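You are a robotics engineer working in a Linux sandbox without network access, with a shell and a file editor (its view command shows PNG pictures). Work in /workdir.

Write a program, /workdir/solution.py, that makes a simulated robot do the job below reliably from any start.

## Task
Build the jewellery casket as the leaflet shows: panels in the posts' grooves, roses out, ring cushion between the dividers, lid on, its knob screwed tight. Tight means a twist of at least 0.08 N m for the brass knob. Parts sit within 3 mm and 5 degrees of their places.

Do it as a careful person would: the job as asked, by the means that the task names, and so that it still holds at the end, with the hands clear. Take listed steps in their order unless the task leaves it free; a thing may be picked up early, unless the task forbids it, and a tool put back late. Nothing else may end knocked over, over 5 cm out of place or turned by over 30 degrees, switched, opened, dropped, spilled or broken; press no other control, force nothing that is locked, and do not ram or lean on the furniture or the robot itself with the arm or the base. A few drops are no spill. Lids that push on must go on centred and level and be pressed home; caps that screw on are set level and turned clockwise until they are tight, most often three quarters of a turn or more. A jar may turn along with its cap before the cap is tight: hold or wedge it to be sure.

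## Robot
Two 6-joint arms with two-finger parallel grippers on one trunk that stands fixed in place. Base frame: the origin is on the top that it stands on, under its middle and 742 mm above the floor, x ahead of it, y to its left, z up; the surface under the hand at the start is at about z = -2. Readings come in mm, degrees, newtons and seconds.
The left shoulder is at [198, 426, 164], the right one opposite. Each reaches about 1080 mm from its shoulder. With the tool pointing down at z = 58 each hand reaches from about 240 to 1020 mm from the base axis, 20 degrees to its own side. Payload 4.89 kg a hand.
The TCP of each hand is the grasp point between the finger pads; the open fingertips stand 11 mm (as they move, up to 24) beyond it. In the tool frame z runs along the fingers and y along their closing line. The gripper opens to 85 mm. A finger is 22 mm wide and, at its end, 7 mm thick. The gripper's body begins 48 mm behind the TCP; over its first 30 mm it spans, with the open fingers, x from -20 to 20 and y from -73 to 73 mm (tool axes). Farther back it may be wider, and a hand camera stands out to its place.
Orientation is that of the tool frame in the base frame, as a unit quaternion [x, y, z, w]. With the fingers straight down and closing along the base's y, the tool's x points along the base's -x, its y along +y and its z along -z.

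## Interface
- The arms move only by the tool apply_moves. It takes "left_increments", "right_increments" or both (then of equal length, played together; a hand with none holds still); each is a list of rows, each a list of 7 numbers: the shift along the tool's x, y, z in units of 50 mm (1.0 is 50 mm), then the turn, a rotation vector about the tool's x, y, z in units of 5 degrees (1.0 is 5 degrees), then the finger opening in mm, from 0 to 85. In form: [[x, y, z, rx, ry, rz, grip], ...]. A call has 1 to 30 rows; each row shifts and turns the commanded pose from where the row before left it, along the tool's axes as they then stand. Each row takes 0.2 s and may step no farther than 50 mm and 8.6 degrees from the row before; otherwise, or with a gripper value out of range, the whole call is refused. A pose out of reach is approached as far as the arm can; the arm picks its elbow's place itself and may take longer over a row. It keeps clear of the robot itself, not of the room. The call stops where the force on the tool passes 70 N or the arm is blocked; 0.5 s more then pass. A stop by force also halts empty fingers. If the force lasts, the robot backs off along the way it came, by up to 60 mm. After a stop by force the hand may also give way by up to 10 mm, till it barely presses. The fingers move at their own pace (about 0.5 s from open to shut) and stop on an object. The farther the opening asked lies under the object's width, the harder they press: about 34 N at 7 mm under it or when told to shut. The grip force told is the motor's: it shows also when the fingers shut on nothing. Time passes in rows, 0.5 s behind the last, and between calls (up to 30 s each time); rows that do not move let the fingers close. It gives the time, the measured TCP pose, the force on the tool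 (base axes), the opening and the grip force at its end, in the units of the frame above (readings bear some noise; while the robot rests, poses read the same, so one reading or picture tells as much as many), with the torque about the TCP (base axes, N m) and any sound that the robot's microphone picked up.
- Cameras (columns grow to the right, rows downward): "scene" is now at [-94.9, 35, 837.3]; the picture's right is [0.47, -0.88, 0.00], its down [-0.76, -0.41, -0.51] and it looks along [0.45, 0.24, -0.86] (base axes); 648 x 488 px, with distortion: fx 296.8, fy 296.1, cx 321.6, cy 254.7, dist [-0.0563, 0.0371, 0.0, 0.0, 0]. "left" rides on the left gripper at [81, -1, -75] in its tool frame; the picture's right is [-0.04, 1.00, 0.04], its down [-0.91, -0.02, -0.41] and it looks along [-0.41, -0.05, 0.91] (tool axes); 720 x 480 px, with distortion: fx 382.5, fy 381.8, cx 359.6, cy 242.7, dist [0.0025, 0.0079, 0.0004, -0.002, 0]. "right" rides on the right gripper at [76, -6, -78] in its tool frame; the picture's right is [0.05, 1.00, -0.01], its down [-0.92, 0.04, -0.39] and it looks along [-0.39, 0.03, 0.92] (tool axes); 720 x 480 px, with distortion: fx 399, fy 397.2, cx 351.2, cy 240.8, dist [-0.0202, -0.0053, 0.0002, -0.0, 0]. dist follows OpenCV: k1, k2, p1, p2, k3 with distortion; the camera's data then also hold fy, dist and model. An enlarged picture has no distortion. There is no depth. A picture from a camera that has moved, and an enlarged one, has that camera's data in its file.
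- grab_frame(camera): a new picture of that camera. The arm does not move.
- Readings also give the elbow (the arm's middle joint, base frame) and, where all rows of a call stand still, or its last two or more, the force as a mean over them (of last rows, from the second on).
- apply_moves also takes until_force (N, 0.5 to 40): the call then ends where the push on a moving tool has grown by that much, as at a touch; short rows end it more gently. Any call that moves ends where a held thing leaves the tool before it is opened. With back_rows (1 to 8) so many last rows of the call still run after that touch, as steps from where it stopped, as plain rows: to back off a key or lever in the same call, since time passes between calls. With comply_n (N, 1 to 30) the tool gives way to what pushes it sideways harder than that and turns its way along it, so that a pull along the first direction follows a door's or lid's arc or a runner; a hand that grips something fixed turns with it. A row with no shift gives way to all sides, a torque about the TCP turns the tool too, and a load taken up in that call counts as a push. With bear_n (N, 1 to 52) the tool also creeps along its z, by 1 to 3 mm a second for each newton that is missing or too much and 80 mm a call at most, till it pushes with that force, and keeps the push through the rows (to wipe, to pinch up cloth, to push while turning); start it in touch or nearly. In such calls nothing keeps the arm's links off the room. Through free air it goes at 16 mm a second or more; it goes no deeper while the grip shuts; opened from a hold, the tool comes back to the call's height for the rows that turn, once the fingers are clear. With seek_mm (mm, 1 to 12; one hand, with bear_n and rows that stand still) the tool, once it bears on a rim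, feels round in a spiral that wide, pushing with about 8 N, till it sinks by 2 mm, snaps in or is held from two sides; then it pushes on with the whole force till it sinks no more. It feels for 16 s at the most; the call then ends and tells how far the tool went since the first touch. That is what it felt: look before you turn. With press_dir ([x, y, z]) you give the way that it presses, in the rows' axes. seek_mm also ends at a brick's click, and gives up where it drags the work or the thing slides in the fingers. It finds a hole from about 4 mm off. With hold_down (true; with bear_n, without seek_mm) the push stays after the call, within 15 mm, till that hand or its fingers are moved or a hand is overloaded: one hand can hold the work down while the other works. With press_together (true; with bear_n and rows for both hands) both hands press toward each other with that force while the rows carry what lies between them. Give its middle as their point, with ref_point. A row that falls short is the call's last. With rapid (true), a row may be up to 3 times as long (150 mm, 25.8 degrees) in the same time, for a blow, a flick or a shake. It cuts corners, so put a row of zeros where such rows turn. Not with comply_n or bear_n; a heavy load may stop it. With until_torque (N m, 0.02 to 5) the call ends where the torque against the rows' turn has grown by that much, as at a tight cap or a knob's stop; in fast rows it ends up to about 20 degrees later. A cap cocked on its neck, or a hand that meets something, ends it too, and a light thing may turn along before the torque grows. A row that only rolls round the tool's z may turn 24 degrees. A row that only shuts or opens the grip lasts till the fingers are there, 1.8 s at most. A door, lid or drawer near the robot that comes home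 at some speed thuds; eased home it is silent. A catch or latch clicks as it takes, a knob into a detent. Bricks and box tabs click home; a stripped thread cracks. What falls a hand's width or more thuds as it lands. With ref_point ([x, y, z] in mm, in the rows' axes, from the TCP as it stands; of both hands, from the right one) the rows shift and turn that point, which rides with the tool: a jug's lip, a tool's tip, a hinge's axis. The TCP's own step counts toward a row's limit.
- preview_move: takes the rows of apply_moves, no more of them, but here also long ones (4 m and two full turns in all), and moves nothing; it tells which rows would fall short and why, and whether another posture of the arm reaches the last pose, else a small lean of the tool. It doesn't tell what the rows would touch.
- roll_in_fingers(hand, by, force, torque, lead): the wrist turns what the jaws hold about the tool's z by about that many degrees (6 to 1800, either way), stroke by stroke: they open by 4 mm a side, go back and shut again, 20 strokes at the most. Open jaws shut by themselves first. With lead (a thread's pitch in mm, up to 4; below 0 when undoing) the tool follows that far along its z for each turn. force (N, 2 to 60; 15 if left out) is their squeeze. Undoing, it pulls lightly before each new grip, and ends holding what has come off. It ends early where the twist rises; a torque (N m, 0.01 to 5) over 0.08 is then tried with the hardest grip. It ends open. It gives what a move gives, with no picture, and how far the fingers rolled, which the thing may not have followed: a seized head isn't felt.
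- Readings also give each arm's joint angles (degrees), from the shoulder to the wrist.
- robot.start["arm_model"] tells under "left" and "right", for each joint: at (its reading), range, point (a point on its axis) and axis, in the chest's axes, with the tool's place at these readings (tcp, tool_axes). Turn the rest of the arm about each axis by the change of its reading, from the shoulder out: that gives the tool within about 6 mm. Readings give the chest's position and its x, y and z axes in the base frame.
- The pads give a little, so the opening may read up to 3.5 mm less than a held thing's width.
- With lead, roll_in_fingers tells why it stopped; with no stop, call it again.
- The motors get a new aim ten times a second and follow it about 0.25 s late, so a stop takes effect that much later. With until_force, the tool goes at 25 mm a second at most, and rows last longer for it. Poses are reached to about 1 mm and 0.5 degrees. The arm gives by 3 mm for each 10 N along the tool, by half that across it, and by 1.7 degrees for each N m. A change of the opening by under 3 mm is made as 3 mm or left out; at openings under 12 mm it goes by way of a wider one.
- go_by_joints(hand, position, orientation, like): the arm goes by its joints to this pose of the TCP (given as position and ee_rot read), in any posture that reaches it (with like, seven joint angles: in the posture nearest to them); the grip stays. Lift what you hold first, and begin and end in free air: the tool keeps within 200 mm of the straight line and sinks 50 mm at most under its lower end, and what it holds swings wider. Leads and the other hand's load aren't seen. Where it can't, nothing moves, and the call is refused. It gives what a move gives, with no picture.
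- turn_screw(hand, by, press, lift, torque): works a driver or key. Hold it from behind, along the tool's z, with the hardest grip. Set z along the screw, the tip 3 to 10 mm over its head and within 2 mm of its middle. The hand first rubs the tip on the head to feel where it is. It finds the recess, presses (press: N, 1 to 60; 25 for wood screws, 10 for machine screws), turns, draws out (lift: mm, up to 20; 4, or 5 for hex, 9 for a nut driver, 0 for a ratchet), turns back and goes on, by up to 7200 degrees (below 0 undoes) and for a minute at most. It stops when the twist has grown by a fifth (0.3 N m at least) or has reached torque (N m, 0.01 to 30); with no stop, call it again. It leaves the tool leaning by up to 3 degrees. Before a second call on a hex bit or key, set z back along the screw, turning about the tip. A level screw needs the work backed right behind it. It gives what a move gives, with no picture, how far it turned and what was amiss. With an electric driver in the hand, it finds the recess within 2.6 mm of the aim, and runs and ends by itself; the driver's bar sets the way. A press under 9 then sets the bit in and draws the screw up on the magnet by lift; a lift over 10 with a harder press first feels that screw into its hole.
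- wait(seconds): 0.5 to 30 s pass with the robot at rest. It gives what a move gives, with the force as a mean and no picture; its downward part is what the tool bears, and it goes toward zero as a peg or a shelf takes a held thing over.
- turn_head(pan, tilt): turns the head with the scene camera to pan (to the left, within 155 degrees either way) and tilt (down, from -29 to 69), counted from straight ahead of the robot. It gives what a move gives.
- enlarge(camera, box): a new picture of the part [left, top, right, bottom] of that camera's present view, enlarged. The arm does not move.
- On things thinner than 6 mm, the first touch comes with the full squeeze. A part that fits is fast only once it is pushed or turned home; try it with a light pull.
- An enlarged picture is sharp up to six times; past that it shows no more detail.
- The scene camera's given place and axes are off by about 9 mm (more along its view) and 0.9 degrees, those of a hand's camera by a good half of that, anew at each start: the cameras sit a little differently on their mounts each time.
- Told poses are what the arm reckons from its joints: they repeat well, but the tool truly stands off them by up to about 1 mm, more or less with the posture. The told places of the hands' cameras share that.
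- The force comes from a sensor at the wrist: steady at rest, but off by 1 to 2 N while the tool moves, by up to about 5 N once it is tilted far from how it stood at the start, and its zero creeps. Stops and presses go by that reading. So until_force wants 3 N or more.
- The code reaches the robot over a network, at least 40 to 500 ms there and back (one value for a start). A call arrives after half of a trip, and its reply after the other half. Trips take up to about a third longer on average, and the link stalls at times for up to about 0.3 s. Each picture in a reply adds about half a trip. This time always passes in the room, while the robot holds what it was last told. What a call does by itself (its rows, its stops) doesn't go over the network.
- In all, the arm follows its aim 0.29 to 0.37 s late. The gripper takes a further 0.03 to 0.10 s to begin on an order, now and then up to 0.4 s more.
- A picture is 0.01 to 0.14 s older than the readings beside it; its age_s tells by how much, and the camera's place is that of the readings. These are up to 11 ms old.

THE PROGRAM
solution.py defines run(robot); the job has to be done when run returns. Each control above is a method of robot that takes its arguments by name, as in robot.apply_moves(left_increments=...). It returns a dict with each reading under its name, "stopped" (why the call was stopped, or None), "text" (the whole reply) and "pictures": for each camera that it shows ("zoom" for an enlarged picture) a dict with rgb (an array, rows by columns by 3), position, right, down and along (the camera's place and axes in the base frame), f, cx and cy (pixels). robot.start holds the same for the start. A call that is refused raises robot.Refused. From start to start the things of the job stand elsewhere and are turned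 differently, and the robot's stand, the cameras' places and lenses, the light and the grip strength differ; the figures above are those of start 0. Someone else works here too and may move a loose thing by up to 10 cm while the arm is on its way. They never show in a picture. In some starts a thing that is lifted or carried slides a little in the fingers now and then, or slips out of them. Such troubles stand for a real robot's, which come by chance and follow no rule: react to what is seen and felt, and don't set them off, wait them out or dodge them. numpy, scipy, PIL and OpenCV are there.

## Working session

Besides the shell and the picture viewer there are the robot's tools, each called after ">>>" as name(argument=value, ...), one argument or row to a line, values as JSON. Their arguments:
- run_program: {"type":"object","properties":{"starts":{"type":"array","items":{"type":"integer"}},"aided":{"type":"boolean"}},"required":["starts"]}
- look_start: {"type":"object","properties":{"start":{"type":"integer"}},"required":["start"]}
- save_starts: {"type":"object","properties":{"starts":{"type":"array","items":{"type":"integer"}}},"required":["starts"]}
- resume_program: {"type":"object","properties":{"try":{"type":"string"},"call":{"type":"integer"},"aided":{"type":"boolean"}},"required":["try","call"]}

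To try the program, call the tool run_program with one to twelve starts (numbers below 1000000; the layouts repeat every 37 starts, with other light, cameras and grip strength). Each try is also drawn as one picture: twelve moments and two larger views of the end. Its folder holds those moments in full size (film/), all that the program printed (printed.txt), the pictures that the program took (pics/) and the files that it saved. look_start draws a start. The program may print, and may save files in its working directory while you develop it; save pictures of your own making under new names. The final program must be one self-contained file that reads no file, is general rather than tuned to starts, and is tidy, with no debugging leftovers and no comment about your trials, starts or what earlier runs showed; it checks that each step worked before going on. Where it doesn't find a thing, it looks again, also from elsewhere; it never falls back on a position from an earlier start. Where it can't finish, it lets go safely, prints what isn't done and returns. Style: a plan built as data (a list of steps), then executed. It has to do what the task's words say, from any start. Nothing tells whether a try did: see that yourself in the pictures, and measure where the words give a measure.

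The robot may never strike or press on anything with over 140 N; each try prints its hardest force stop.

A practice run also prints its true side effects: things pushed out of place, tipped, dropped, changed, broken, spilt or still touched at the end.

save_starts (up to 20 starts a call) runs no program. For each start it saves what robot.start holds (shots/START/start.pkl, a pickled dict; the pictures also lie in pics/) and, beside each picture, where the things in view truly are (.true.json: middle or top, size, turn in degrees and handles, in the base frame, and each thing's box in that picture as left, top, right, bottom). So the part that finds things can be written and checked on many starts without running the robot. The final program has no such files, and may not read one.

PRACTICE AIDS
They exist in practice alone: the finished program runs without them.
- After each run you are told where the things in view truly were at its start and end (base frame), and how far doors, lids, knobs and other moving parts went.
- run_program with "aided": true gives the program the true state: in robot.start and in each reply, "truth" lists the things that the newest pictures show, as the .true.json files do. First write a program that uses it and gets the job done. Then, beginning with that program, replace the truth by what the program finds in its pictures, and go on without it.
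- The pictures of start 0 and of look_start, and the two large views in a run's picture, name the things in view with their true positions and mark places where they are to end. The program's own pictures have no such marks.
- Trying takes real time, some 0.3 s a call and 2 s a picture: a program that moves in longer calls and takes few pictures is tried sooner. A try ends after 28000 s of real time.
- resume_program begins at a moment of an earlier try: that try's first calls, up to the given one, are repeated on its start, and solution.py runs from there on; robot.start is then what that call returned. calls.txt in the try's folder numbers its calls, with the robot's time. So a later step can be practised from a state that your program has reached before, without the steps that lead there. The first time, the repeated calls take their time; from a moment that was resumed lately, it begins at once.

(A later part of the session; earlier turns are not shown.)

```bash
cd /workdir && sed -n 1,420p src/70_builder.py
```

```text
# ---------------------------------------------------------------------------- the work

OVERVIEWS = ((30, 30, 135), (30, 30, 180), (0, -80, 100), (130, 130, 135), (150, -100, 160))
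CALIBRATION_VIEWS = (    # yaw, pitch and roll of the tool, distance, and the aim point on the lid
    (0, 0, 0, 290, 0, 0), (0, 12, 0, 300, -115, 0), (0, 12, 0, 300, 90, -50), (0, 0, 0, 190, 0, 0),
    (0, 24, 0, 230, 0, 0), (0, -15, 0, 240, 0, 0), (0, 10, 22, 235, 0, 0), (0, 10, -22, 235, 0, 0),
    (-60, 0, 0, 225, 0, 0), (-120, 0, 0, 250, 0, 0), (60, 0, 0, 225, 0, 0), (120, 0, 0, 250, 0, 0))
SURVEY_VIEWS = (    # places over the board from which the camera looks straight down
    [(220, y) for y in (60, -40, -130)] + [(80, y) for y in (-130, -40, 60)]
    + [(-80, y) for y in (60, -40, -150)] + [(-225, y) for y in range(-160, 91, 50)])
PECKS = 14
TIGHT, PITCH, STROKE = 0.14, 0.8, 260    # the knob's torque in N m, its thread, and one spell of turning
SLIDE = 8.0    # how far a part may have slid out of the fingers unseen


class Builder:
    """Does the plan's steps with the left arm."""

    def __init__(self, robot):
        self.robot = robot
        self.arm, self.helper = Arm(robot, "left"), Arm(robot, "right")
        self.troubles = 0
        self.bench = None
        self.held = None    # the part in the fingers
        self.hold = None    # its pose in the tool's frame
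        self.grasp = None   # how it was taken
        self.origin = None  # where it was taken from

    # -- moving about

    def way_to(self, goal):
        """A path up, across and down to the goal, as low as is safe; None if there is none."""
        arm, bench = self.arm, self.bench
        points = hand_points(round(max(arm.opening, arm.asked)))
        if self.held:
            skin = self.held.at(self.hold).hull().skin(8)
            points = np.vstack([points, skin, skin + SLIDE * Z])
        obstacles = [part.hull() for part in bench.parts(self.held)] + bench.fittings + bench.surroundings if bench else []
        step, twist = (20.0, 4.0) if self.held else (40.0, 8.0)
        for height in max(arm.aim[2, 3], goal[2, 3]) + np.arange(0, 200, 15):
            start, end = (raised(pose, height - pose[2, 3]) for pose in (arm.aim, goal))
            if all(clearance(carry(pose, points), obstacles) > 9 for pose in [start] + arm.arc(start, end, 14.0, 7.0)):
                path = line(arm.aim, start, step) + arm.arc(start, end, step, twist) + line(end, goal, step)
                if arm.can_follow(path):
                    return path
        return None

    def travel(self, goal):
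        if not (path := self.way_to(goal)):
            raise Trouble("the hand finds no free way")
        self.arm.fly(path)

    def look_at(self, point, yaw, distance, pitch=0.0, roll=0.0):
        """A picture of the point from about this side and distance."""
        arm = self.arm
        tool = pointing_down((0, 0, 0), yaw) @ turn(Y, pitch) @ turn(X, roll)
        outward = unit(np.cross(Z, point - arm.shoulder))
        obstacles = self.bench.boxes() + self.bench.surroundings if self.bench else []
        for farther, lean, swing in itertools.product((0, 50, 100), (0, 10, 20), (0, 25, -25)):
            leaning = turn(outward, lean) @ turn(Z, swing) @ tool
            pose = shift(*point - carry(leaning @ arm.lens.mount, Z * (distance + farther))) @ leaning
            free = arm.reaches(pose) and clearance(carry(pose, hand_points(round(arm.asked))), obstacles) > 12
            if free and (path := self.way_to(pose)):
                arm.fly(path)
                return arm.look()
        raise Trouble("the camera cannot be brought there")

    def close_up(self, view, part):
        return self.arm.zoom(view, part.hull().grown(3.0).corners())

    # -- getting to know the bench

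    def park_right_arm(self):
        arm = self.helper
        rest = arm.neutral(arm.shoulder + (400, 0, 256), -Z)
        if apart(arm.pose, rest)[0] > 10:
            above = raised(arm.pose, (rest - arm.pose)[2, 3])
            arm.fly(line(arm.aim, above, 40.0) + arm.arc(above, rest, 40.0, 8.0))

    def find_bench(self):
        """Finds the work board and the plinth on it, unless they are known."""
        if self.bench:
            return
        board, lid = self.overview()
        self.bench = Bench(board, lid.shape.scale)
        self.bench.loose = [lid]
        try:
            lid = self.calibrate_camera(lid)
            board = self.locate_plinth(raised(board, (lid.pose - board)[2, 3] - LID_REST + 2), lid.shape.scale)
        finally:
            self.bench = None
        self.bench = Bench(board, lid.shape.scale)

    def overview(self):
        """Roughly, the plinth's pose and the lid, seen from high above where the head faces."""
        arm, head = self.arm, self.robot.start["pictures"]["scene"]
        gaze = np.array(head["position"]) - np.multiply(head["along"], head["position"][2] / head["along"][2])
        arm.asked, scale = 0.0, 0.97
        for x, y, yaw in np.roll(OVERVIEWS, -self.troubles, 0):
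            middle = find_board(self.look_at(gaze + (x, y, 0), yaw, 560, pitch=24))
            if middle is None:
                continue
            if carry(inverse(middle), arm.shoulder)[1] > 0:
                middle = middle @ turn(Z, 180)
            views = [self.look_at(carry(middle, (x, 130, 0)), heading(-middle[:3, 1]), 480, 24) for x in (0, 120)]
            plinth = find_plinth(Chart(middle, (380, 330), 2.0), views, scale)
            if plinth is None:
                continue
            known = Part("plinth", shape_of("plinth", scale), plinth).boxes()
            lid = find_lid(Chart(raised(plinth, LID_REST), (820, 480), 3.0), views, scale, known)
            if lid is not None:
                log("board", P(plinth), P(lid))  #DEV
                return plinth, Part("lid", shape_of("lid", scale), lid)
        raise Trouble("the plinth and the lid are not to be seen")

    def calibrate_camera(self, lid):
        """Finds the camera's true place on the hand from the lid's inlay; gives the lid in its true size."""
        board, sightings = self.bench.board, []
        for yaw, pitch, roll, distance, x, y in CALIBRATION_VIEWS:
            view = self.look_at(lid.top + board[:3, :2] @ (x, y), self.bench.front + yaw, distance, pitch, roll)
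            if sighting := sight_inlay(lid, view):
                sightings.append(sighting)
        if len(sightings) < len(CALIBRATION_VIEWS) - 2 - self.troubles:
            raise Trouble("the lid's inlay was lost from view")
        correction, pose, scale, errors = calibrate(lid, sightings)
        log("calibration", six_of(correction), P(pose), scale, errors)  #DEV
        if errors.max() > 1.0:
            raise Trouble("the pictures of the lid do not agree")
        self.arm.lens.correction = correction
        return Part("lid", shape_of("lid", scale), pose)

    def locate_plinth(self, near, scale):
        views = [self.look_at(carry(near, DECK * Z), self.bench.front + yaw, 250, 10) for yaw in (70, 0, -70)]
        plinth = Part("plinth", shape_of("plinth", scale), find_plinth(Chart(near, (340, 300)), views, scale))
        if plinth.pose is None:
            raise Trouble("the plinth was lost from view")
        fits = [fit_edges(plinth.at(raised(plinth.pose, z)), views, (), (4, 4, 6, 0.02, 0.02, 3), (3.0, 1.5, 0.8, 0.4))
                for z in (-3, 0, 3)]
        fit = max(fits)
        log("plinth", P(fit.pose), [round(f.score, 2) for f in fits], fit.worst, fit.pose[2, 3] - near[2, 3])  #DEV
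        if fit.score < 0.4:
            raise Trouble("the plinth cannot be measured")
        return fit.pose

    def survey(self):
        """Looks the whole board over: first for the parts where they were, then for the missing ones."""
        bench, self.arm.asked = self.bench, 0.0
        aside = (0, 20, -20)[self.troubles % 3]
        views = [self.look_at(carry(bench.board, (x + aside, y + aside, 0)), bench.front, 280, 24)
                 for x, y in SURVEY_VIEWS]
        checkpoint(self, "survey", views)  #DEV
        bench.update(views)
        log("survey", [part.kind for part in bench.loose])  #DEV

    def measure(self, part, views, slack, windows=(2.5, 1.2, 0.6, 0.3), least=0.35):
        """The part's pose by these views."""
        fit = fit_edges(part, views, self.bench.boxes(part), slack, windows)
        log("measure", part.kind, "%.2f %.2f" % (fit.score, fit.worst), six_of(inverse(part.pose) @ fit.pose), P(fit.pose))  #DEV
        if fit.worst < least and fit.score < least + 0.3:
            raise Trouble(f"the {part.kind} is not where it was thought to be")
        return fit.pose

    # -- taking and leaving

    def reach_for(self, part, tool):
        if self.arm.feel(tool, 4.0, 2.5) and apart(self.arm.pose, tool)[0] > 2:
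            raise Trouble(f"the fingers met something on their way to the {part.kind}")

    def pick(self, move):
        arm, part, grasp = self.arm, move.part, move.grasp
        arm.asked, self.grasp = 60.0, grasp
        tool = part.pose @ grasp.pose
        yaw = heading(tool[:3, 0]) + (90 if arm.roll(tool) > 0 else -90)
        views = [self.close_up(self.look_at(part.middle, yaw, 200), part)]
        self.travel(raised(tool, 60))
        views.append(self.close_up(arm.look(), part))
        standing = part.tilt < 1.5 and abs(part.pose[2, 3] - self.bench.board[2, 3]) < 2
        if standing:
            part.pose = frame([*part.pose[:2, 3], self.bench.board[2, 3]], Z, part.pose[:3, 0])
        slack = (4, 4, 0.1, 0.1, 0.1, 8) if standing else ANY_WAY
        part.pose = self.measure(part, views, slack, least=0.1)
        part.pose = self.measure(part, views[1:], np.minimum(slack, 0.4), (0.8, 0.4, 0.3))
        tool = part.pose @ grasp.pose
        arm.asked = grasp.opening
        arm.glide(raised(tool, 40), 10.0)
        arm.settle(raised(tool, 32), lambda pose: length((pose - tool)[:2, 3]) / 0.7)
        self.reach_for(part, tool)
        arm.grip(grasp.width - 9)
        log("gripped", arm.opening, arm.force, six_of(inverse(tool) @ arm.pose))  #DEV
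        if not grasp.width - 5.0 < arm.opening < grasp.width + 1.5 or arm.opening < 2:
            raise Trouble(f"the fingers did not close on the {part.kind}")
        squared = six_of(inverse(arm.pose) @ tool) * (1, 0, 1, 0, 1, 0)
        self.origin = part.pose
        self.held, self.hold = part, motion(squared) @ inverse(grasp.pose)
        self.lift()
        self.check_hold()

    def lift(self):
        """Draws the held part up; if it is wedged in its holder, it is rocked free under a light pull."""
        arm, kind = self.arm, self.held.kind
        clear = raised(arm.pose, 16)
        if not arm.feel(clear, 5.0, 1.5):
            return
        rocking = [self.hold @ turn((1.5, 2.0, 0), side) @ inverse(self.hold) for side in (1, 1, 0, -1, -1, 0)]
        for _ in range(14):
            pull = raised(clear, (arm.pose - clear)[2, 3] + 2.8)
            arm.follow([pull @ rock for rock in 2 * rocking] + [pull] * 2)
            log("rocked", (arm.pose - clear)[2, 3], arm.force)  #DEV
            if (arm.pose - clear)[2, 3] > -2:
                raise Trouble(f"the {kind} was wedged and has to be gripped anew")
        self.let_go()
        raise Trouble(f"the {kind} is stuck")

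    def check_hold(self, drop=0.1):
        """Measures how the part lies in the fingers."""
        part, view = self.held, self.arm.look()
        part.pose = trued(view.tool @ self.hold)
        slack = (1.5, 0.3, 0.05, 0.03, 0.05, 0.03) if part.kind in BOARDS else (1, 1, drop, 0.4, 0.4, 0.5)
        views = [view if part.kind == "lid" else self.close_up(view, part)]
        if drop > 1:
            fits = [fit_edges(part.at(raised(part.pose, -z)), views, (), slack) for z in (0, 3, 6, 9)]
            log("drops", [(round(fit.score, 2), round((fit.pose - part.pose)[2, 3], 1)) for fit in fits])  #DEV
            part.pose = max(fits).pose
        loose = fit_edges(part, views, (), ANY_WAY, (4, 2, 1, 0.5, 0.3))  #DEV
        part.pose = self.measure(part, views, slack, (1.5, 0.8, 0.4, 0.3), 0.5 if part.kind in BOARDS + ("post",) else 0.2)
        self.hold = trued(inverse(view.tool) @ part.pose)
        log("hold", six_of(self.hold @ self.grasp.pose), "loose %.2f" % loose.score, six_of(inverse(view.tool) @ loose.pose @ self.grasp.pose))  #DEV

    def set_down(self, goal):
        arm = self.arm
        self.travel(raised(goal @ inverse(self.hold), 25))
        self.check_hold()
        tool = goal @ inverse(self.hold)
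        if not arm.feel(raised(tool, 6), 4.0, 2.5) and not arm.feel(raised(tool, -8), 5.0, 0.8):
            raise Trouble(f"nothing bears the {self.held.kind}")
        self.held.pose = goal
        self.let_go()

    def let_go(self):
        arm = self.arm
        arm.grip(max(self.grasp.width + 9, arm.opening))
        log("opened", arm.opening, arm.force)  #DEV
        self.held = self.grasp = None
        arm.rise(45, 8.0)

    # -- putting in

    def sight_seat(self, move):
        """Measures the seat's guides with the hand turned as it will be with the part."""
        arm, bench, part = self.arm, self.bench, move.part
        guides = list(dict.fromkeys(guide for _, _, guide, _ in bench.contacts(move)))
        views = {guide: [] for guide in guides}
        tool = raised(move.goal @ move.grasp.pose, 110 if part.kind == "lid" else JOINTS[part.kind].above)
        arm.asked = WIDE_OPEN
        for back in (0, 70):
            self.travel(shift(*-back * unit(tool[:2, 0])) @ tool)
            view = arm.look()
            for guide in guides:
                if guide is bench.plinth:
                    views[guide] += [view, self.close_up(view, part.at(move.goal))]
                else:
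                    views[guide].append(self.close_up(view, guide) if guide.kind == "post" else view)
        if bench.plinth in guides:
            bench.move_casket(self.measure(bench.plinth, views.pop(bench.plinth), LEVEL, (1.5, 0.8, 0.4), 0.25))
        for guide, some in views.items():
            guide.pose = self.measure(guide, some, SEATED, (1.5, 0.8, 0.4, 0.3), 0.25)
        move.goal = bench.fitting_pose(move)

    def aim_part(self, pose):
        """Brings the held part to rest closely over the spot of this pose."""
        part = self.held
        corners = np.c_[SQUARE * part.size[:2] / 2, np.zeros(4)]
        tolerance = np.maximum(0.55 * np.array(JOINTS[part.kind].play), 0.25)

        def miss(tool):
            return np.abs((carry(inverse(pose) @ tool @ self.hold, corners) - corners)[:, :2] / tolerance).max()

        self.arm.settle(pose @ inverse(self.hold), miss)

    def gauge(self, pose):
        """Stands the held part on the flat at this pose, to feel how far it has slid in the fingers."""
        arm, tool = self.arm, pose @ inverse(self.hold)
        arm.glide(raised(tool, 15), 5.0)
        if not arm.feel(raised(tool, -4), 3.0, 0.7):
            raise Trouble(f"nothing bears the {self.held.kind}")
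        slid = (arm.pose - tool)[2, 3] + 0.5
        log("gauge", slid)  #DEV
        if slid > 1.2 or self.held.kind == "knob":
            self.hold = inverse(tool) @ raised(pose, -slid)
        arm.rise(12, 6.0)

    def enter(self, goal):
        """Pecks at the seat's mouth till the part's foot is in; gives the goal as it was felt."""
        arm, part = self.arm, self.held
        joint, span = JOINTS[part.kind], part.size[0]
        entry = joint.entry * self.bench.scale
        ends = {"long panel": (1, -1), "short panel": (1, -1), "divider": (1,)}.get(part.kind, (0,))
        mouths = [Mouth(joint.play) for _ in ends]
        for _ in range(PECKS):
            first, last = mouths[0].best(), mouths[-1].best()
            felt = goal @ shift(*(first + last) / 2) @ turn(Z, np.degrees((first - last)[1] / span))
            tipped = raised(felt, entry) @ turn(Y, np.degrees(joint.lead / span))
            self.aim_part(raised(tipped, joint.lead / 2 + 2.5))
            unloaded = arm.force[2]
            deep = raised(tipped, ends[-1] * joint.lead / 2 - 3.2) @ inverse(self.hold)
            stopped = arm.feel(deep, joint.touch, 0.4)
            if not stopped and arm.force[2] - unloaded > 1.8 and joint.lead:
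                raise Trouble(f"the {part.kind} has turned in the fingers")
            feet = carry(inverse(raised(goal, entry)) @ arm.pose @ self.hold, np.outer(ends, X) * span / 2)
            log("PECK", first, last, stopped, *feet)  #DEV
            for mouth, foot in zip(mouths, feet):
                entered = foot[2] < (-1.6 if part.kind == "knob" else -2.0) or not stopped
                mouth.learn(foot[:2], entered)
                if not entered:
                    break
            else:
                return felt
            arm.feel(raised(tipped, joint.lead / 2 + 2.5) @ inverse(self.hold), 10.0, 2.5)
        raise Trouble(f"the {part.kind} does not find its seat")

    def sink(self, pose, step):
        """Lowers the held part to this pose, past slight catches."""
        for force in (3.0, 3.5, 4.5, 6.0):
            if not self.arm.feel(pose @ inverse(self.hold), force, step):
                return
        raise Trouble(f"the {self.held.kind} jams on its way down")

    def insert(self, move):
        arm, part = self.arm, move.part
        joint = JOINTS[part.kind]
        entry = joint.entry * self.bench.scale
        self.travel(raised(move.goal @ inverse(self.hold), joint.above))
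        if part.kind not in BOARDS:
            self.check_hold(3.0)
        if joint.above > entry + 30:
            self.aim_part(raised(move.goal, joint.above))
            self.sink(raised(move.goal, entry + 15), 1.5)
        if part.kind not in ("cushion", "lid"):
            self.gauge(raised(move.goal, entry) @ shift(y=-4.5))
            self.check_hold()
        goal = part.pose = self.enter(move.goal)
        if part.kind == "knob":
            return
        if part.kind == "cushion":
            return self.sink(raised(goal, 9.5), 1.2)
        if part.kind in PANELS:
            self.sink(raised(goal, entry - 14), 1.0)
        if entry > 10:
            self.sink(raised(goal, 4), 2.0)
        for force in (5.0, 7.0, 9.0):
            arm.feel(raised(goal, -4) @ inverse(self.hold), force, 0.8)
            left = (arm.pose @ self.hold - goal)[2, 3]
            log("home? left %.2f" % left, arm.opening)  #DEV
            if left < 2.0:
                return
        raise Trouble(f"the {part.kind} does not go home")

    def press_home(self, part, force):
        """Presses on the middle of the part with the shut fingers."""
        arm = self.arm
        arm.grip(0)
        tool = frame(part.top + Z * tip_reach(0), -Z, arm.pose[:3, 0])
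        home = self.bench.place_in(self.bench.seat_under(part), part.pose)
        self.travel(raised(tool, 35))
        arm.glide(raised(tool, 16), 10.0)
        arm.feel(raised(tool, (home - part.pose)[2, 3] - 3), force, 1.0)
        part.pose = raised(part.pose, (arm.pose - tool)[2, 3])
        log("pressed, left %.2f" % (arm.pose - tool)[2, 3])  #DEV
        arm.rise(45, 8.0)

    def look_over(self, part):
        """Measures the part from both sides where it has been left."""
        self.arm.asked = WIDE_OPEN
        yaw = heading(self.arm.pose[:3, 0])
        views = [self.close_up(self.look_at(part.middle, yaw, 210, 5, roll), part) for roll in (20, -20)]
        part.pose = self.measure(part, views, (3, 3, 1, 2, 1, 4), least=0.3)

    def install(self, kind):
        """Fills all the seats of this kind."""
        arm, bench = self.arm, self.bench
        while bench.free_seats(kind):
            checkpoint(self, kind)  #DEV
            parts = [part for part in bench.loose if part.kind == kind]
            if not parts:
                raise Trouble(f"no {kind} is to be seen")
            if part := next(filter(bench.seat_under, parts), None):
                self.travel(raised(arm.neutral(part.top, -Z), 70))
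                self.look_over(part)
                if not bench.book(part):
                    self.press_home(part, 8.0)
                    self.look_over(part)
                if bench.book(part):
                    continue
            move = bench.plan(arm, [part] if part else parts)
            log("MOVE", kind, P(move.part.pose), "pitch", move.grasp.pitch, "cost %.1f" % move.cost, P(move.goal), bool(move.seat))  #DEV
            if not move.seat:
                self.pick(move)
                self.set_down(move.goal)
                continue
            self.sight_seat(move)
            self.pick(move)
            self.insert(move)
            if kind == "knob":
                move.part.pose, self.held = arm.pose @ self.hold, None
                arm.screw(STROKE, TIGHT, PITCH)
            self.let_go()
            if kind == "cushion":
                self.press_home(move.part, 4.0)
            self.look_over(move.part)
            if not bench.book(move.part):
                raise Trouble(f"the {kind} does not sit right")

    def tighten(self):
        """Screws the knob down, a few strokes at a time, and proves the torque by a slow last turn."""
        arm, (lid, knob) = self.arm, self.bench.placed("lid", "knob")
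        self.grasp = next(grasps_of(knob))
        tool = arm.neutral(carry(knob.pose, self.grasp.pose[:3, 3]), -Z)
        gap = knob.pose[2, 3] - lid.top[2]
        arm.asked = self.grasp.opening
        self.travel(raised(tool, 45))
```

```bash
cd /workdir && sed -n 420,500p src/70_builder.py; cat dev/hooks.py; cat tools/build.py
```

```text
        self.travel(raised(tool, 45))
        for turns in np.arange(0, 12, STROKE / 360):
            self.reach_for(knob, raised(tool, -min(turns * PITCH, gap)))
            if arm.screw(STROKE, TIGHT, PITCH):
                break
        arm.grip(self.grasp.width - 9)
        tight = arm.twist(arm.pose[:3, 3], -40, TIGHT)
        self.let_go()
        knob.pose = raised(knob.pose, -gap)
        self.look_over(knob)
        log("knob gap", gap, knob.pose[2, 3] - lid.top[2])  #DEV
        if not tight or knob.pose[2, 3] > lid.top[2] + 2:
            raise Trouble("the knob does not come tight")

    def free_hand(self):
        """Puts down what the hand still holds, and lifts the hand clear."""
        arm, bench, part = self.arm, self.bench, self.held
        if part:
            arm.grip(arm.asked)
        if part and arm.opening > max(self.grasp.width - 5, 2):
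            try:
                if not arm.feel(raised(arm.pose, JOINTS[part.kind].above), 6.0, 2.5):
                    part.pose = arm.pose @ self.hold
                    move = best_of(arm, bench.moves_aside(arm, part, [self.grasp]))
                    self.set_down(move.goal if move else self.origin)
            except Trouble:
                arm.feel(raised(arm.pose, bench.board[2, 3] - arm.pose[2, 3]), 3.0, 2.0)
        if self.grasp:
            self.let_go()

    def withdraw(self):
        self.travel(self.arm.neutral(self.bench.middle[:3, 3] + 300 * Z, -Z))

    def give_up(self):
        for action in (self.free_hand, self.withdraw) if self.bench else ():
            try:
                action()
            except (Trouble, self.robot.Refused) as trouble:
                print(f"letting go: {trouble}")


PLAN = [
    ("free the hand", Builder.free_hand),
    ("park the right arm", Builder.park_right_arm),
    ("find the work board", Builder.find_bench),
    ("find the parts", Builder.survey),
    ("stand the posts in the plinth", Builder.install, "post"),
    ("slide the long panels into the grooves, roses out", Builder.install, "long panel"),
    ("slide the short panels into the grooves, roses out", Builder.install, "short panel"),
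    ("stand the dividers in the lining", Builder.install, "divider"),
    ("lay the ring cushion between the dividers", Builder.install, "cushion"),
    ("put the lid on", Builder.install, "lid"),
    ("start the knob on its stud", Builder.install, "knob"),
    ("screw the knob tight", Builder.tighten),
    ("take the hand clear", Builder.withdraw),
]
TRIES = 6


def run(robot):
    """Goes through the plan; after a trouble it begins anew, and what is done is passed over."""
    robot = Recorder(robot)  #DEV
    builder, tries, number = Builder(robot), [0] * len(PLAN), 0
    while number < len(PLAN):
        name, action, *arguments = PLAN[number]
        if skipped(builder, number, name): number += 1; continue  #DEV
        try:
            action(builder, *arguments)
            number += 1
        except (Trouble, robot.Refused) as trouble:
            log("TROUBLE", trouble)  #DEV
            print(f"{name}: {trouble}")
            builder.troubles += 1
            tries[number] += 1
            if tries[number] == TRIES:
                builder.give_up()
                print("Not done:", "; ".join(step[0] for step in PLAN[number:-1]))
                return
            number = 0
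    print("The casket is built.")
# ---- dev hooks
import pickle as _pk, base64 as _b64, zlib as _zl, traceback as _tb, sys as _sys
np.set_printoptions(suppress=True, precision=2, linewidth=200)
_D = dict(n=0, t=0.0, f=None, rec=None, fits=None, quiet=False)
def log(*a):
    if _D['f'] is None: _D['f'] = open('log.txt', 'w')
    print('[%d %.0f]' % (_D['n'], _D['t']), *[round(float(x), 3) if isinstance(x, float) else x for x in a], file=_D['f'], flush=True)
def P(T): return '(%.1f %.1f %.1f yaw %.1f tilt %.1f)' % (*T[:3, 3], heading(T[:3, 0]), angle_between(T[:3, 2], Z))
def ROUND(T):
    R = np.eye(4); R[:3, :3] = np.round(T[:3, :3]); return R if abs(np.linalg.det(R) - 1) < .01 else np.eye(4)
def _dump(name, x):
    if _D.get(name) is None: _D[name] = open(name + '.pkl', 'wb')
    _pk.dump(x, _D[name]); _D[name].flush()
def _slim(r):
    r = dict(r); r['pictures'] = {c: {k: v for k, v in p.items() if k != 'rgb'} for c, p in r.get('pictures', {}).items()}; return r
class Recorder:
    def __init__(s, robot):
        s._r = robot; s.start = robot.start; s.Refused = robot.Refused; _dump('rec', (0, 'start', {}, _slim(robot.start)))
    def __getattr__(s, name):
        def call(**kw):
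            _D['n'] += 1
            try: r = getattr(s._r, name)(**kw)
            except s.Refused as e:
                _dump('rec', (_D['n'], name, kw, str(e))); raise
            _D['t'] = r.get('time', _D['t'])
            for c, p in r.get('pictures', {}).items(): p['id'] = (_D['n'], c)
            _dump('rec', (_D['n'], name, kw, _slim(r)))
            if r.get('stopped') and 'asked' not in r['stopped']: log('STOPPED', r['stopped'])
            for l in r.get('text', '').splitlines():
                if any(w in l.lower() for w in ('sound', 'heard', 'micro')): log('SOUND', l)
            return r
        return call
_vi = View.__init__
def _view_init(s, picture, lens, opening): _vi(s, picture, lens, opening); s.id = picture.get('id')
View.__init__ = _view_init
_fe = fit_edges
def fit_edges(part, views, others, slack, *a, **k):
    f = _fe(part, views, others, slack, *a, **k)
    fr = _sys._getframe(1); tag = fr.f_back.f_code.co_name + '.' + fr.f_code.co_name
    if len(views) < 8:
        _dump('fits', dict(n=_D['n'], tag=tag, kind=part.kind, scale=part.shape.scale, pose=part.pose, views=[(v.id, v.opening) for v in views], mount=views[0].lens.mount, corr=views[0].lens.correction,
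                       others=np.array([np.r_[b.pose.ravel(), b.half] for b in others], np.float32), slack=slack, a=a, k=k, out=f.pose, score=f.score, worst=f.worst))
    return f
_RESUME = None
class _Stop(BaseException): pass
def skipped(b, number, name):
    if _RESUME and number < 4 and not b.troubles:
        st = _pk.loads(_zl.decompress(_b64.b64decode(_RESUME)))
        b.arm.lens.mount, b.arm.lens.correction, b.arm.aim, b.arm.asked = st['arm']
        b.bench = Bench(st['board'], st['scale']); b.bench.plinth.pose = st['plinth']
        b.bench.loose = [b.bench.part(k, p) for k, p in st['loose']]
        for seat, p in zip(b.bench.seats, st['seats']): seat.part = None if p is None else b.bench.part(seat.kind, p)
        return number < 3 or not st.get('views')
    if not b.troubles or number in (3, 11): log('==== PLAN', number, name)
def checkpoint(b, kind, views=()):
    B = b.bench; number = _D['step'] = _D.get('step', 0) + 1
    log('==== STEP', number, kind)
    _dump('state', dict(number=number, n=_D['n'], arm=(b.arm.lens.mount, b.arm.lens.correction, b.arm.aim, b.arm.asked), scale=B.scale, plinth=B.plinth.pose, board=B.board,
          loose=[(p.kind, p.pose) for p in B.loose], seats=[s.part and s.part.pose for s in B.seats], views=[(v.id, v.opening) for v in views]))
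    if number >= _STOP: raise _Stop
_run = run
def run(robot):
    if 'left' not in robot.start.get('pictures', {}) or 'arm_model' not in robot.start:
        for c in ('left', 'right'): robot.start.setdefault('pictures', {}).update(robot.grab_frame(camera=c)['pictures'])
        robot.start.setdefault('arm_model', {'left': {'point': [[60, 420, 0]]}, 'right': {'point': [[60, -420, 0]]}})
    try: _run(robot)
    except _Stop: pass
_STOP = 45
"""build.py [final] [stop=N] [resume=RUN:STEP] [extra=file]"""
import sys,glob,re,pickle,base64,zlib
opt=dict(a.split('=') if '=' in a else (a,1) for a in sys.argv[1:])
src='\n\n'.join(open(f).read() for f in sorted(glob.glob('/workdir/src/[0-9]*.py')))
if 'final' in opt: src=''.join(l for l in src.splitlines(True) if not l.rstrip().endswith('#DEV'))
else:
    src+='\n\n'+open('/workdir/dev/hooks.py').read()
    if 'stop' in opt: src+='_STOP = %s\n'%opt['stop']
    if 'resume' in opt:
        run,step=opt['resume'].split(':');f=open(f'/workdir/runs/{run}/state.pkl','rb')
        while (st:=pickle.load(f))['number']!=int(step): pass
        src+='_RESUME = %r\n'%base64.b64encode(zlib.compress(pickle.dumps(st)));print('resume at call',st['n'])
    if 'extra' in opt: src+=open(opt['extra']).read()
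compile(src,'solution.py','exec');open('/workdir/solution.py','w').write(src);print(len(src.splitlines()),'lines')
```

```bash
cd /workdir && cat src/30_vision.py
```

```text
# ---------------------------------------------------------------------------- pictures

class View:
    """A hand camera's picture, with the hand's pose and opening at that moment."""

    def __init__(self, picture, lens, opening):
        self.lens, self.opening = lens, opening
        self.rgb = np.asarray(picture["rgb"])
        self.size = np.array(self.rgb.shape[1::-1])
        self.told = frame(picture["position"], picture["along"], picture["right"])
        self.focal = np.array([picture["f"], picture.get("fy") or picture["f"]], float)
        self.centre = np.array([picture["cx"], picture["cy"]], float)
        self.dist = np.array(picture.get("dist", np.zeros(5)), float)
        self.matrix = np.array([[self.focal[0], 0, self.centre[0]],
                                [0, self.focal[1], self.centre[1]], [0, 0, 1]])

    @property
    def pose(self):
        return self.told @ self.lens.correction

    @property
    def eye(self):
        return self.pose[:3, 3]

    @property
    def tool(self):
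        return self.told @ inverse(self.lens.mount)

    def fingers(self):
        return [box.moved(self.tool) for box in finger_boxes(self.opening)]

    def project(self, points, pose=None):
        local = carry(inverse(self.pose if pose is None else pose), points)
        depth = np.maximum(local[..., 2], 1.0)
        x, y = np.clip(local[..., 0] / depth, -9, 9), np.clip(local[..., 1] / depth, -9, 9)
        k1, k2, p1, p2, k3 = self.dist
        r2 = np.minimum(x * x + y * y, 2.2)
        gain = 1 + r2 * (k1 + r2 * (k2 + r2 * k3))
        bent = [x * gain + 2 * p1 * x * y + p2 * (r2 + 2 * x * x),
                y * gain + 2 * p2 * x * y + p1 * (r2 + 2 * y * y)]
        return np.stack(bent, -1) * self.focal + self.centre

    def on_level(self, pixels, z):
        """Where the rays through these pixels meet the level plane at z."""
        pixels = np.asarray(pixels, float).reshape(-1, 1, 2)
        flat = cv2.undistortPoints(pixels, self.matrix, self.dist)[:, 0]
        rays = np.c_[flat, np.ones(len(flat))] @ self.pose[:3, :3].T
        return self.eye + rays * (z - self.eye[2]) / rays[:, 2:]

    def frames(self, points, border=4):
        pixels = self.project(points)
        return ((pixels > border) & (pixels < self.size - 1 - border)).all(-1)

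    def shows(self, points, boxes=()):
        """Which points are in the picture and hidden neither by the fingers nor by the boxes."""
        seen, eye = self.frames(points), self.eye
        for box in [finger.grown(np.array([1.0, 0.3, 1.0])) for finger in self.fingers()] + list(boxes):
            if seen.any():
                seen[seen] = ~box.hides(eye, points[seen])
        return seen

    def colours(self, points):
        """The picture's colours at an array of points."""
        pixels = self.project(points).astype(np.float32)
        rows = pixels.reshape(len(pixels), -1, 2)
        found = cv2.remap(self.rgb, rows, None, cv2.INTER_LINEAR, borderMode=cv2.BORDER_REPLICATE)
        return found.reshape(*pixels.shape[:-1], 3).astype(np.float32)

    def covered(self, boxes):
        """The mask of the pixels that these boxes cover."""
        mask = np.zeros(self.rgb.shape[:2], np.uint8)
        for box in boxes:
            cv2.fillConvexPoly(mask, cv2.convexHull(np.round(self.project(box.corners())).astype(np.int32)), 1)
        return mask > 0

    @cached_property
    def tones(self):
        """The picture's tones, counted from those of the blue work board."""
        tones = tones_of(cv2.GaussianBlur(self.rgb.astype(np.float32), (0, 0), 0.8))
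        some = tones[::4, ::4].reshape(-1, 3)
        bluest = np.argsort(some[:, 1] - some[:, 2])[len(some) // 40:len(some) // 14]
        return tones - np.median(some[bluest], 0)


def tones_of(rgb):
    """Brightness, redness and blueness, as logarithms: shade changes only the first."""
    red, green, blue = np.moveaxis(np.log(rgb + 10.0), -1, 0)
    return np.stack([(red + green + blue) / 3, red - green, blue - green], -1)


@dataclass
class Lens:
    """Where a hand camera is told to sit on the tool, and how it truly stands off that."""
    mount: np.ndarray
    correction: np.ndarray


# ---------------------------------------------------------------------------- edge fitting

def outline(part, view, others):
    """The part's edge points that the view shows, with the direction along and across each."""
    edges, rotation = part.shape.edges, part.pose[:3, :3].T
    points = carry(part.pose, edges[:, :3])
    along, face, other, outward = (edges[:, i:i + 3] @ rotation for i in (3, 6, 9, 12))
    radius, change = edges[:, 15:16], edges[:, 16]
    sight = unit(view.eye - points)
    across = unit(np.cross(along, sight))
    front, other_front = dot(face, sight) > 0, dot(other, sight) > 0
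    crease = (front & other_front)[:, None]
    across *= np.where(dot(across, np.where(crease, outward, face + other)) < 0, -1, 1)[:, None]
    keep = (front | other_front) & (np.abs(dot(along, sight)) < 0.97)
    keep &= ~crease[:, 0] | (radius[:, 0] < 0.9)
    blockers = [box.grown(-0.1) for box in part.boxes()] + list(others)
    keep[keep] = view.shows((points + 0.5 * sight)[keep], blockers)
    points = points + radius * (np.where(crease, unit(face + other), across) - face - other)
    return points[keep], along[keep], across[keep], change[keep]


class Profiles:
    """How sharply one picture changes on short lines across a part's expected edges."""

    def __init__(self, part, view, others, reach):
        self.points, along, self.across, change = outline(part, view, others)
        self.count = len(self.points)
        if not self.count:
            return
        self.pixel = np.median((self.points - view.eye) @ view.pose[:3, 2]) / view.focal[0]
        self.step = max(self.pixel / 2, 0.06)
        steps = int(np.ceil(reach / self.step)) + 6
        self.offsets = np.arange(-steps, steps + 1) * self.step
        lines = self.points[:, None] + self.across[:, None] * self.offsets[:, None]
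        spread = np.linspace(-1, 1, 5)[:, None] * max(0.7, 1.5 * self.pixel)
        tones = tones_of(view.colours(lines[:, :, None] + along[:, None, None] * spread).mean(2))
        slope = ndimage.gaussian_filter1d(tones, 1.5, axis=1, order=1) * 6
        self.strength = np.select([change[:, None] == DARKER, change[:, None] == PALER],
                                  [-slope[..., 0], -slope[..., 0] - 1.5 * slope[..., 2]],
                                  length(slope * (1.0, 1.6, 1.0)))

    def peaks(self, expected, window):
        """The offset and strength of the best edge near the expected offset on each line."""
        s = self.strength
        crest = (s[:, 1:-1] >= s[:, :-2]) & (s[:, 1:-1] > s[:, 2:]) & (s[:, 1:-1] > 0.06)
        nearness = np.exp(-0.5 * ((self.offsets[1:-1] - expected[:, None]) / max(window, self.pixel)) ** 2)
        best = (crest * np.minimum(s[:, 1:-1], 0.7) * nearness).argmax(1)
        rows = np.arange(self.count)
        before, peak, after = s[rows, best], s[rows, best + 1], s[rows, best + 2]
        between = np.clip((before - after) / (2 * (before - 2 * peak + after) - 1e-9), -0.5, 0.5)
        return self.offsets[best + 1] + between * self.step, peak * crest[rows, best]

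    def expected(self, change):
        return dot(carry(change, self.points) - self.points, self.across)

    def agreement(self, change):
        """For each line, how clear an edge lies just where the moved part would have it: 0 to 1."""
        expected = self.expected(change)
        found, strength = self.peaks(expected, 0.4)
        miss = (found - expected) / max(0.3, 0.7 * self.pixel)
        return np.clip(strength / 0.2, 0, 1) * np.exp(-0.5 * miss ** 2)


@dataclass
class Fit:
    pose: np.ndarray
    score: float      # the share of the expected edges that the pictures bear out
    worst: float      # that share in the poorest picture

    def __lt__(self, other):
        return self.score < other.score


def fit_edges(part, views, others, slack, windows=(1.5, 0.8, 0.4), anchor=None):
    """Moves the part's pose till its edges lie on those in the views.

    slack tells how far the pose may be off the anchor, as six_of does, about the part's middle."""
    to_middle = shift(z=part.size[2] / 2)
    anchor = (part.pose if anchor is None else anchor) @ to_middle
    stiffness = np.diag(1 / np.square(slack))
    lines, change = [], np.eye(4)
    for window in windows:
        part = part.at(change @ part.pose)
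        lines = [Profiles(part, view, others, 2 * window) for view in views]
        lines = [line for line in lines if line.count]
        if not lines:
            return Fit(part.pose, 0.0, 0.0)
        start = middle = part.pose @ to_middle
        change = np.eye(4)
        for narrowing in (1.0, 1.0, 0.7, 0.5, 0.4):
            normal, pull = stiffness.copy(), -stiffness @ six_of(inverse(anchor) @ middle)
            for line in lines:
                expected = line.expected(change)
                found, strength = line.peaks(expected, window * max(narrowing, 0.7))
                noise = np.hypot(0.1, 0.4 * line.pixel)
                miss = found - expected
                weight = np.clip(strength / 0.4, 0, 1) ** 2 / (4 * noise ** 2)
                weight /= (1 + (miss / max(window * narrowing, 2 * noise)) ** 2) ** 2
                across = line.across @ middle[:3, :3]
                rows = np.c_[across, np.radians(np.cross(carry(inverse(start), line.points), across))]
                normal += rows.T @ (rows * weight[:, None])
                pull += rows.T @ (miss * weight)
            middle = middle @ motion(np.linalg.solve(normal, pull))
            change = middle @ inverse(start)
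    agreements = [line.agreement(change) for line in lines]
    score = np.concatenate(agreements).mean()
    return Fit(trued(change @ part.pose), score, min([score] + [each.mean() for each in agreements if len(each) > 20]))
```

```bash
cd /workdir && cat src/40_finding.py src/45_fallen.py
```

```text
# ---------------------------------------------------------------------------- finding things

UPRIGHT = (4, 4, 1.5, 0.3, 0.3, 8)    # slack of a part that stands on the board
LEVEL = (2, 2, 0.05, 0.02, 0.02, 0.5)    # of the plinth
SEATED = (2, 2, 0.05, 0.1, 0.1, 3)       # of a part in its seat
ANY_WAY = (4, 4, 4, 8, 8, 8)


def ramp(values, low, high):
    return np.clip((values - low) / (high - low), 0, 1)


def reddish(tones):
    return ramp(tones[..., 1], 0.14, 0.34)


def deep_red(tones):
    return ramp(tones[..., 1], 0.28, 0.44)


def wooden(tones):
    return deep_red(tones) * ramp(tones[..., 2], -0.1, -0.22)


def blue_or_red(tones):
    return np.maximum(ramp(tones[..., 2] - tones[..., 1], -0.26, -0.14), deep_red(tones) / 2)


def unlike_board(tones):
    return ramp(length(tones * (0.25, 1, 1)), 0.14, 0.3)


def brassy(tones):
    return ramp(tones[..., 1], 0.08, 0.18) * ramp(tones[..., 2], -0.42, -0.58)


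class Chart:
    """A level grid onto which pictures are laid, so that what lies at its height comes out sharp."""

    def __init__(self, pose, size, cell=1.0):
        self.cell = cell
        self.cells = tuple(int(side / cell) for side in size)
        self.pose = pose @ shift(-size[0] / 2, -size[1] / 2)

    def lay(self, view, image, z):
        """Lays an image that is rid of distortion onto the grid at height z."""
        plane = (inverse(view.pose) @ self.pose @ shift(z=z))[:3, [0, 1, 3]] * (self.cell, self.cell, 1)
        return cv2.warpPerspective(image, view.matrix @ plane, self.cells,
                                   flags=cv2.INTER_LINEAR | cv2.WARP_INVERSE_MAP)

    def cut(self, views, colour, z, known=()):
        """How much of a colour the views agree on at height z, leaving out the known boxes."""
        total = 0
        for view in views:
            free = 1.0 - view.covered([box.grown(1.0) for box in view.fingers() + list(known)])
            image = np.dstack([colour(view.tones) * free, free]).astype(np.float32)
            total = total + self.lay(view, cv2.undistort(image, view.matrix, view.dist), z)
        return total[..., 0] / np.maximum(total[..., 1], min(len(views), 1.5))

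    def spot(self, column, row, yaw=0.0):
        return self.pose @ shift(column * self.cell, row * self.cell) @ turn(Z, yaw)

    def matches(self, field, size, border, yaws, most=8):
        """The best places of a rectangle that is high in the field, with a low border."""
        radius = int((length(np.divide(size, 2) + border) + 1) / self.cell)
        x, y = np.meshgrid(*[np.arange(-radius, radius + 1) * self.cell] * 2)
        best, best_yaw = np.full(field.shape, -9.0), np.zeros(field.shape)
        for yaw in yaws:
            c, s = turn(Z, yaw)[:2, 0]
            outside = np.maximum(np.abs(c * x + s * y) - size[0] / 2, np.abs(c * y - s * x) - size[1] / 2)
            inner = ramp(outside, self.cell / 2, -self.cell / 2)
            ring = ramp(outside - border, self.cell / 2, -self.cell / 2) - inner
            kernel = (inner / inner.sum() - ring / ring.sum()).astype(np.float32)
            score = cv2.filter2D(field, -1, kernel, borderType=cv2.BORDER_CONSTANT)
            best_yaw[score > best] = yaw
            best = np.maximum(best, score)
        found = []
        for _ in range(most):
            row, column = np.unravel_index(best.argmax(), best.shape)
            found.append((best[row, column], self.spot(column, row, best_yaw[row, column])))
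            cv2.circle(best, (int(column), int(row)), int(12 / self.cell), -9.0, -1)
        return found


def find_board(view):
    """Roughly, the pose of the blue work board's middle, or None."""
    chart = Chart(shift(*view.eye[:2], BOARD_THICKNESS / 2), (1300, 1300), 8.0)
    score, pose = chart.matches(chart.cut([view], blue_or_red, 0), BOARD, 24, range(-90, 90, 2), 1)[0]
    log("board match", score, P(pose))  #DEV
    return pose if score > 0.3 else None


def find_lid(chart, views, scale, known):
    """The lid's pose, by its pale inlay in red wood, or None. The chart lies at the lid's foot."""
    field = chart.cut(views, deep_red, SIZE["lid"][2] * scale, known)
    score, pose = chart.matches(-field, np.multiply(INLAY, scale), 9, range(0, 180, 3), 1)[0]
    log("lid match", score)  #DEV
    return pose if score > 0.35 else None


def find_plinth(chart, views, scale):
    """The plinth's pose, by the wood round its lining, or None. The chart lies at the plinth's foot."""
    field = chart.cut(views, wooden, (DECK + 3) * scale)
    size = np.multiply((PAD_EDGES[2], PAD_HALF_WIDTH), 2 * scale)
    score, pose = chart.matches(-field, size, 15, range(-90, 90, 2), 1)[0]
    log("plinth match", score)  #DEV
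    return pose if score > 0.35 else None


def nearest(views, point, count=7):
    return sorted(views, key=lambda view: length(view.eye - point))[:count]


def colour_at(points, views, colour):
    """How much of the colour the views show at each of the points."""
    total, count = np.zeros((2, len(points)))
    for view in views:
        seen = view.shows(points)
        columns, rows = np.round(view.project(points[seen])).astype(int).T
        total[seen] += colour(view.tones[rows, columns])
        count += seen
    return total / np.maximum(count, 1)


def top_colour(part, views, colour):
    """How much of the colour the views show on the part's top, in its poorest fifth."""
    size = part.size
    long_side = (X, Y)[int(size[1] > size[0])] * size * (0.5 if part.kind in ("post", "knob") else 0.95)
    points = carry(part.pose, np.linspace(-0.5, 0.5, 25)[:, None] * long_side + Z * (size[2] - 0.5))
    return colour_at(points, views, colour).reshape(5, 5).mean(1).min()


def rose_side(part, views, others):
    """Above zero if the panel's +y face is the pale one with the roses, and not the pink lining."""
    size, paleness = part.size, []
    x, z = np.meshgrid(np.linspace(-0.42, 0.42, 24) * size[0], np.linspace(0.1, 0.9, 9) * size[2])
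    for side in (1, -1):
        points = carry(part.pose, np.c_[x.ravel(), np.full(x.size, side * (size[1] / 2 + 0.2)), z.ravel()])
        pale = []
        for view in views:
            facing = unit(view.eye - points) @ part.pose[:3, 1] * side > 0.2
            columns, rows = np.round(view.project(points[facing & view.shows(points, others)])).astype(int).T
            tones = view.tones[rows, columns]
            pale += list(tones @ (0.3, -1.0, -1.0))
        paleness.append(np.percentile(pale, 60) if len(pale) > 10 else -0.15)
    log("rose", np.round(paleness, 2))  #DEV
    return paleness[0] - paleness[1]


def fit_any_turn(part, views, others, slack, windows=(2.0, 1.0, 0.5)):
    """Like fit_edges, but tries a post's grooves on all four sides."""
    fit = fit_edges(part, views, others, slack, windows)
    if part.kind != "post":
        return fit
    turned = [part.at(fit.pose @ turn(Z, yaw)) for yaw in (0, 90, 180, 270)]
    fits = [fit_edges(each, views, others, slack, windows[-2:]) for each in turned]
    log("grooves", [round(fit.score, 2) for fit in fits])  #DEV
    return max(fits)


def find_standing(chart, views, model, count, known):
    """Up to count parts like the model that stand upright on the chart."""
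    kind, size = model.kind, model.size
    colour = brassy if kind == "knob" else reddish
    yaws = {"post": range(0, 90, 6), "knob": [0]}.get(kind, range(0, 180, 2))
    field = chart.cut(views, colour, size[2] - (3.5 if kind in ("cushion", "knob") else 1.0), known)
    found = []
    for score, pose in chart.matches(field, size[:2] * (0.85 if kind == "knob" else 1), 4, yaws, 14):
        part = model.at(pose)
        if score < 0.15 or len(found) == count:
            break
        if any(other.hull().distance(part.middle) < 6 for other in found) or top_colour(part, views, colour) < 0.4:
            continue
        others = list(known) + [box for other in found for box in other.boxes()]
        fit = fit_any_turn(part, views, others, UPRIGHT)
        part.pose = fit.pose
        cover = top_colour(part, views, colour)
        log("standing", kind, "match %.2f fit %.2f cover %.2f" % (score, fit.score, cover), P(part.pose))  #DEV
        if fit.score > 0.5 and cover > 0.75:
            found.append(part)
    return found


# ---------------------------------------------------------------------------- calibration

def sight_inlay(lid, view):
    """The view, points of the inlay's rim on the unscaled lid, their pixels and the rim's normals
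    there; None if the view does not show the inlay near where the lid is thought to be."""
    chart = Chart(lid.pose, (300, 200), 1.5)
    field = -chart.cut([view], deep_red, lid.size[2])
    trials = [(*chart.matches(field, np.multiply(INLAY, scale), 6, range(-8, 9, 2), 1)[0], scale)
              for scale in lid.shape.scale * np.arange(0.85, 1.16, 0.03)]
    _, pose, scale = max(trials, key=lambda trial: trial[0])
    seen = Part("lid", shape_of("lid", scale), raised(pose, lid.size[2] - SIZE["lid"][2] * scale))
    seen.shape.edges = seen.shape.edges[seen.shape.edges[:, 16] == DARKER]
    fit = fit_edges(seen, [view], (), (8, 8, 12, 4, 4, 4), (3.0, 1.5, 0.8))
    log("inlay", scale, fit.score, P(fit.pose))  #DEV
    if fit.score < 0.75:
        return None
    lines = Profiles(seen.at(fit.pose), view, (), 1.0)
    offsets, strength = lines.peaks(np.zeros(lines.count), 0.5)
    clear = (strength > 0.2) & (np.abs(offsets) < max(0.5, lines.pixel))
    points, across = lines.points[clear], lines.across[clear]
    return (view, carry(inverse(fit.pose), points) / scale,
            view.project(points + across * offsets[clear, None]),
            unit(view.project(points + across) - view.project(points)))


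def calibrate(lid, sightings):
    """The camera's correction, the lid's pose and the kit's scale that best explain the
    sightings (view, points, pixels, normals), and each view's error in pixels."""
    def misses(x):
        pose = lid.pose @ motion(x[6:12])
        return [dot(view.project(carry(pose, points * x[12]), view.told @ motion(x[:6])) - pixels, normals)
                for view, points, pixels, normals in sightings]

    def residuals(x):
        return np.concatenate(misses(x) + [x[:3] / 6, x[3:6] / 0.6])

    x = least_squares(residuals, np.r_[np.zeros(12), lid.shape.scale], loss="soft_l1", x_scale="jac").x
    errors = np.array([np.sqrt(np.mean(miss ** 2)) for miss in misses(x)])
    return motion(x[:6]), lid.pose @ motion(x[6:12]), x[12], errors
# ---------------------------------------------------------------------------- fallen things

SLANTS = 12    # directions into which a picture's straight edges are sorted
FLIPS = [np.eye(4), turn(X, 180), turn(Y, 180), turn(Z, 180)]
ROLLS = np.array([turn(Z, roll) for roll in range(0, 360, 3)])
BOX_EDGES = np.array([pair for pair in itertools.combinations(CUBE, 2) if np.dot(*pair) == 1])


class Sketch:
    """The straight edges in a view, and for each slant how far every pixel is from such an edge."""

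    def __init__(self, view):
        self.view = view
        images = [np.clip(110 + gain * view.tones[..., tone], 0, 255) for tone, gain in ((0, 70), (1, 150))]
        found = [cv2.createLineSegmentDetector().detect(image.astype(np.uint8))[0] for image in images]
        self.strokes = np.vstack([np.zeros((0, 1, 4))] + [each for each in found if each is not None]).reshape(-1, 2, 2)
        self.free = ~view.covered([box.grown(2.0) for box in view.fingers()])
        self.free[[0, -1]] = self.free[:, [0, -1]] = False
        slants = heading(np.diff(self.strokes, axis=1)[:, 0].T)
        self.gaps = np.ones((SLANTS, *self.free.shape), np.uint8)
        for n, layer in enumerate(self.gaps):
            alike = np.abs(wrapped(2 * slants - 360 * n / SLANTS)) < 320 / SLANTS
            cv2.polylines(layer, list(np.round(self.strokes[alike]).astype(np.int32)), False, 0)
            layer[:] = np.minimum(4 * cv2.distanceTransform(layer, cv2.DIST_L2, 3), 255)

    def bears_out(self, edges, tolerance):
        """For edges in space, as pairs of ends: the share that lies on a stroke, and the share in view."""
        first, last = np.moveaxis(self.view.project(edges).astype(np.float32), -2, 0)
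        slant = np.round(heading(np.moveaxis(last - first, -1, 0)) * SLANTS / 180).astype(int) % SLANTS
        nearness = np.exp(-0.5 * (np.arange(256) / (4 * tolerance)) ** 2)
        met = seen = 0
        for share in np.linspace(0.05, 0.95, 6):
            pixels = np.clip(first + share * (last - first) + 0.5, 0, self.view.size - 1).astype(int)
            free = self.free[pixels[..., 1], pixels[..., 0]] / 6
            met, seen = met + free * nearness[self.gaps[slant, pixels[..., 1], pixels[..., 0]]], seen + free
        return met, seen


def sketches_near(sketches, point):
    return sorted(sketches, key=lambda sketch: length(sketch.view.eye - point))[:8]


def edges_in_space(sketches, region, known):
    """The straight edges in the region that several views agree on and that no known box explains."""
    heights = np.arange(region.corners()[:, 2].min(), region.corners()[:, 2].max(), 2.0)
    pairs = np.array(list(itertools.product(range(len(heights)), repeat=2)))
    found = []
    for sketch in sketches:
        strokes = sketch.strokes[length(np.diff(sketch.strokes, axis=1)[:, 0]) > 28]
        for ends in np.stack([sketch.view.on_level(strokes, z).reshape(-1, 2, 3) for z in heights], 1):
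            if region.distance(ends[5]).max() > 0 or not sketch.bears_out(ends[5], 1)[1] > 0.8:
                continue
            edges = ends[pairs, (0, 1)]
            met, seen = np.sum([other.bears_out(edges, 1.3) for other in sketches_near(sketches, ends[5, 0])
                                if other is not sketch], 0)
            support = met / (seen + 1)
            edge = edges[support.argmax()]
            points = np.linspace(*edge, 9)
            if support.max() > 0.35 and np.median(np.min([box.distance(points) for box in known], 0)) > 2:
                found.append((support.max() * np.sqrt(length(edge[1] - edge[0])), edge))
    edges = []
    for _, edge in sorted(found, key=lambda each: -each[0]):
        if all(length(edge.mean(0) - other.mean(0)) > 3 for other in edges):
            edges.append(edge)
    return edges


def boxes_along(edge, half):
    """The poses of a box of this half size that has the edge on one of its own, flush with an end."""
    span, poses = length(edge[1] - edge[0]), []
    for order in itertools.permutations(range(3)):
        sides = half[list(order)]
        if span - 6 < 2 * sides[2] < 4 * span:
            axes = np.eye(4)[[*order, 3]]
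            axes[0] *= np.linalg.det(axes)
            poses += [frame(a, b - a, (0.6, 0.3, 0.74)) @ ROLLS @ shift(*sides) @ axes for a, b in (edge, edge[::-1])]
    return np.reshape(poses, (-1, 4, 4))


def box_guesses(sketches, edges, half):
    """For each edge, the pose of a box of this half size that suits the views best; the best first."""
    spans, guesses = length(np.diff(BOX_EDGES, axis=1)[:, 0] * half), []
    for edge in edges:
        if not len(poses := boxes_along(edge, half)):
            continue
        ribs = np.einsum("nij,ekj->neki", poses[:, :3, :3], BOX_EDGES * half) + poses[:, None, None, :3, 3]
        totals = 0
        for sketch in sketches_near(sketches, edge[0]):
            eye = np.einsum("nij,ni->nj", poses[:, :3, :3], sketch.view.eye - poses[:, :3, 3])
            facing = (eye[:, None] * BOX_EDGES.mean(1) > half).any(-1)
            totals = totals + (np.array(sketch.bears_out(ribs, 2.5)) * facing) @ spans
        support = totals[0] / (totals[1] + 4 * half.sum())
        guesses.append((support.max(), poses[support.argmax()]))
    return [pose for support, pose in sorted(guesses, key=lambda guess: -guess[0]) if support > 0.35]


def fallen_guesses(model, chart, sketches, edges):
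    """Parts like the model, in the poses in which it may lie."""
    if model.kind == "knob":
        radius, half = model.size[0] / 2, model.size[2] / 2
        field = chart.cut([sketch.view for sketch in sketches], brassy, radius)
        return [model.at(spot @ shift(z=radius) @ turn(Z, yaw) @ turn(Y, 90) @ shift(z=-half - 2))
                for _, spot in chart.matches(field, (18, 18), 6, [0], 2) for yaw in range(0, 360, 20)]
    body, poses = model.body, []
    for pose in box_guesses(sketches, edges, body.half):
        if all(length((pose - other)[:3, 3]) > 1.5 for other in poses):
            poses.append(pose)
    flips = FLIPS[:2] if model.kind in ("post", "lid") else FLIPS[:1]
    return [model.at(pose @ flip @ inverse(body.pose)) for pose in poses for flip in flips]
```

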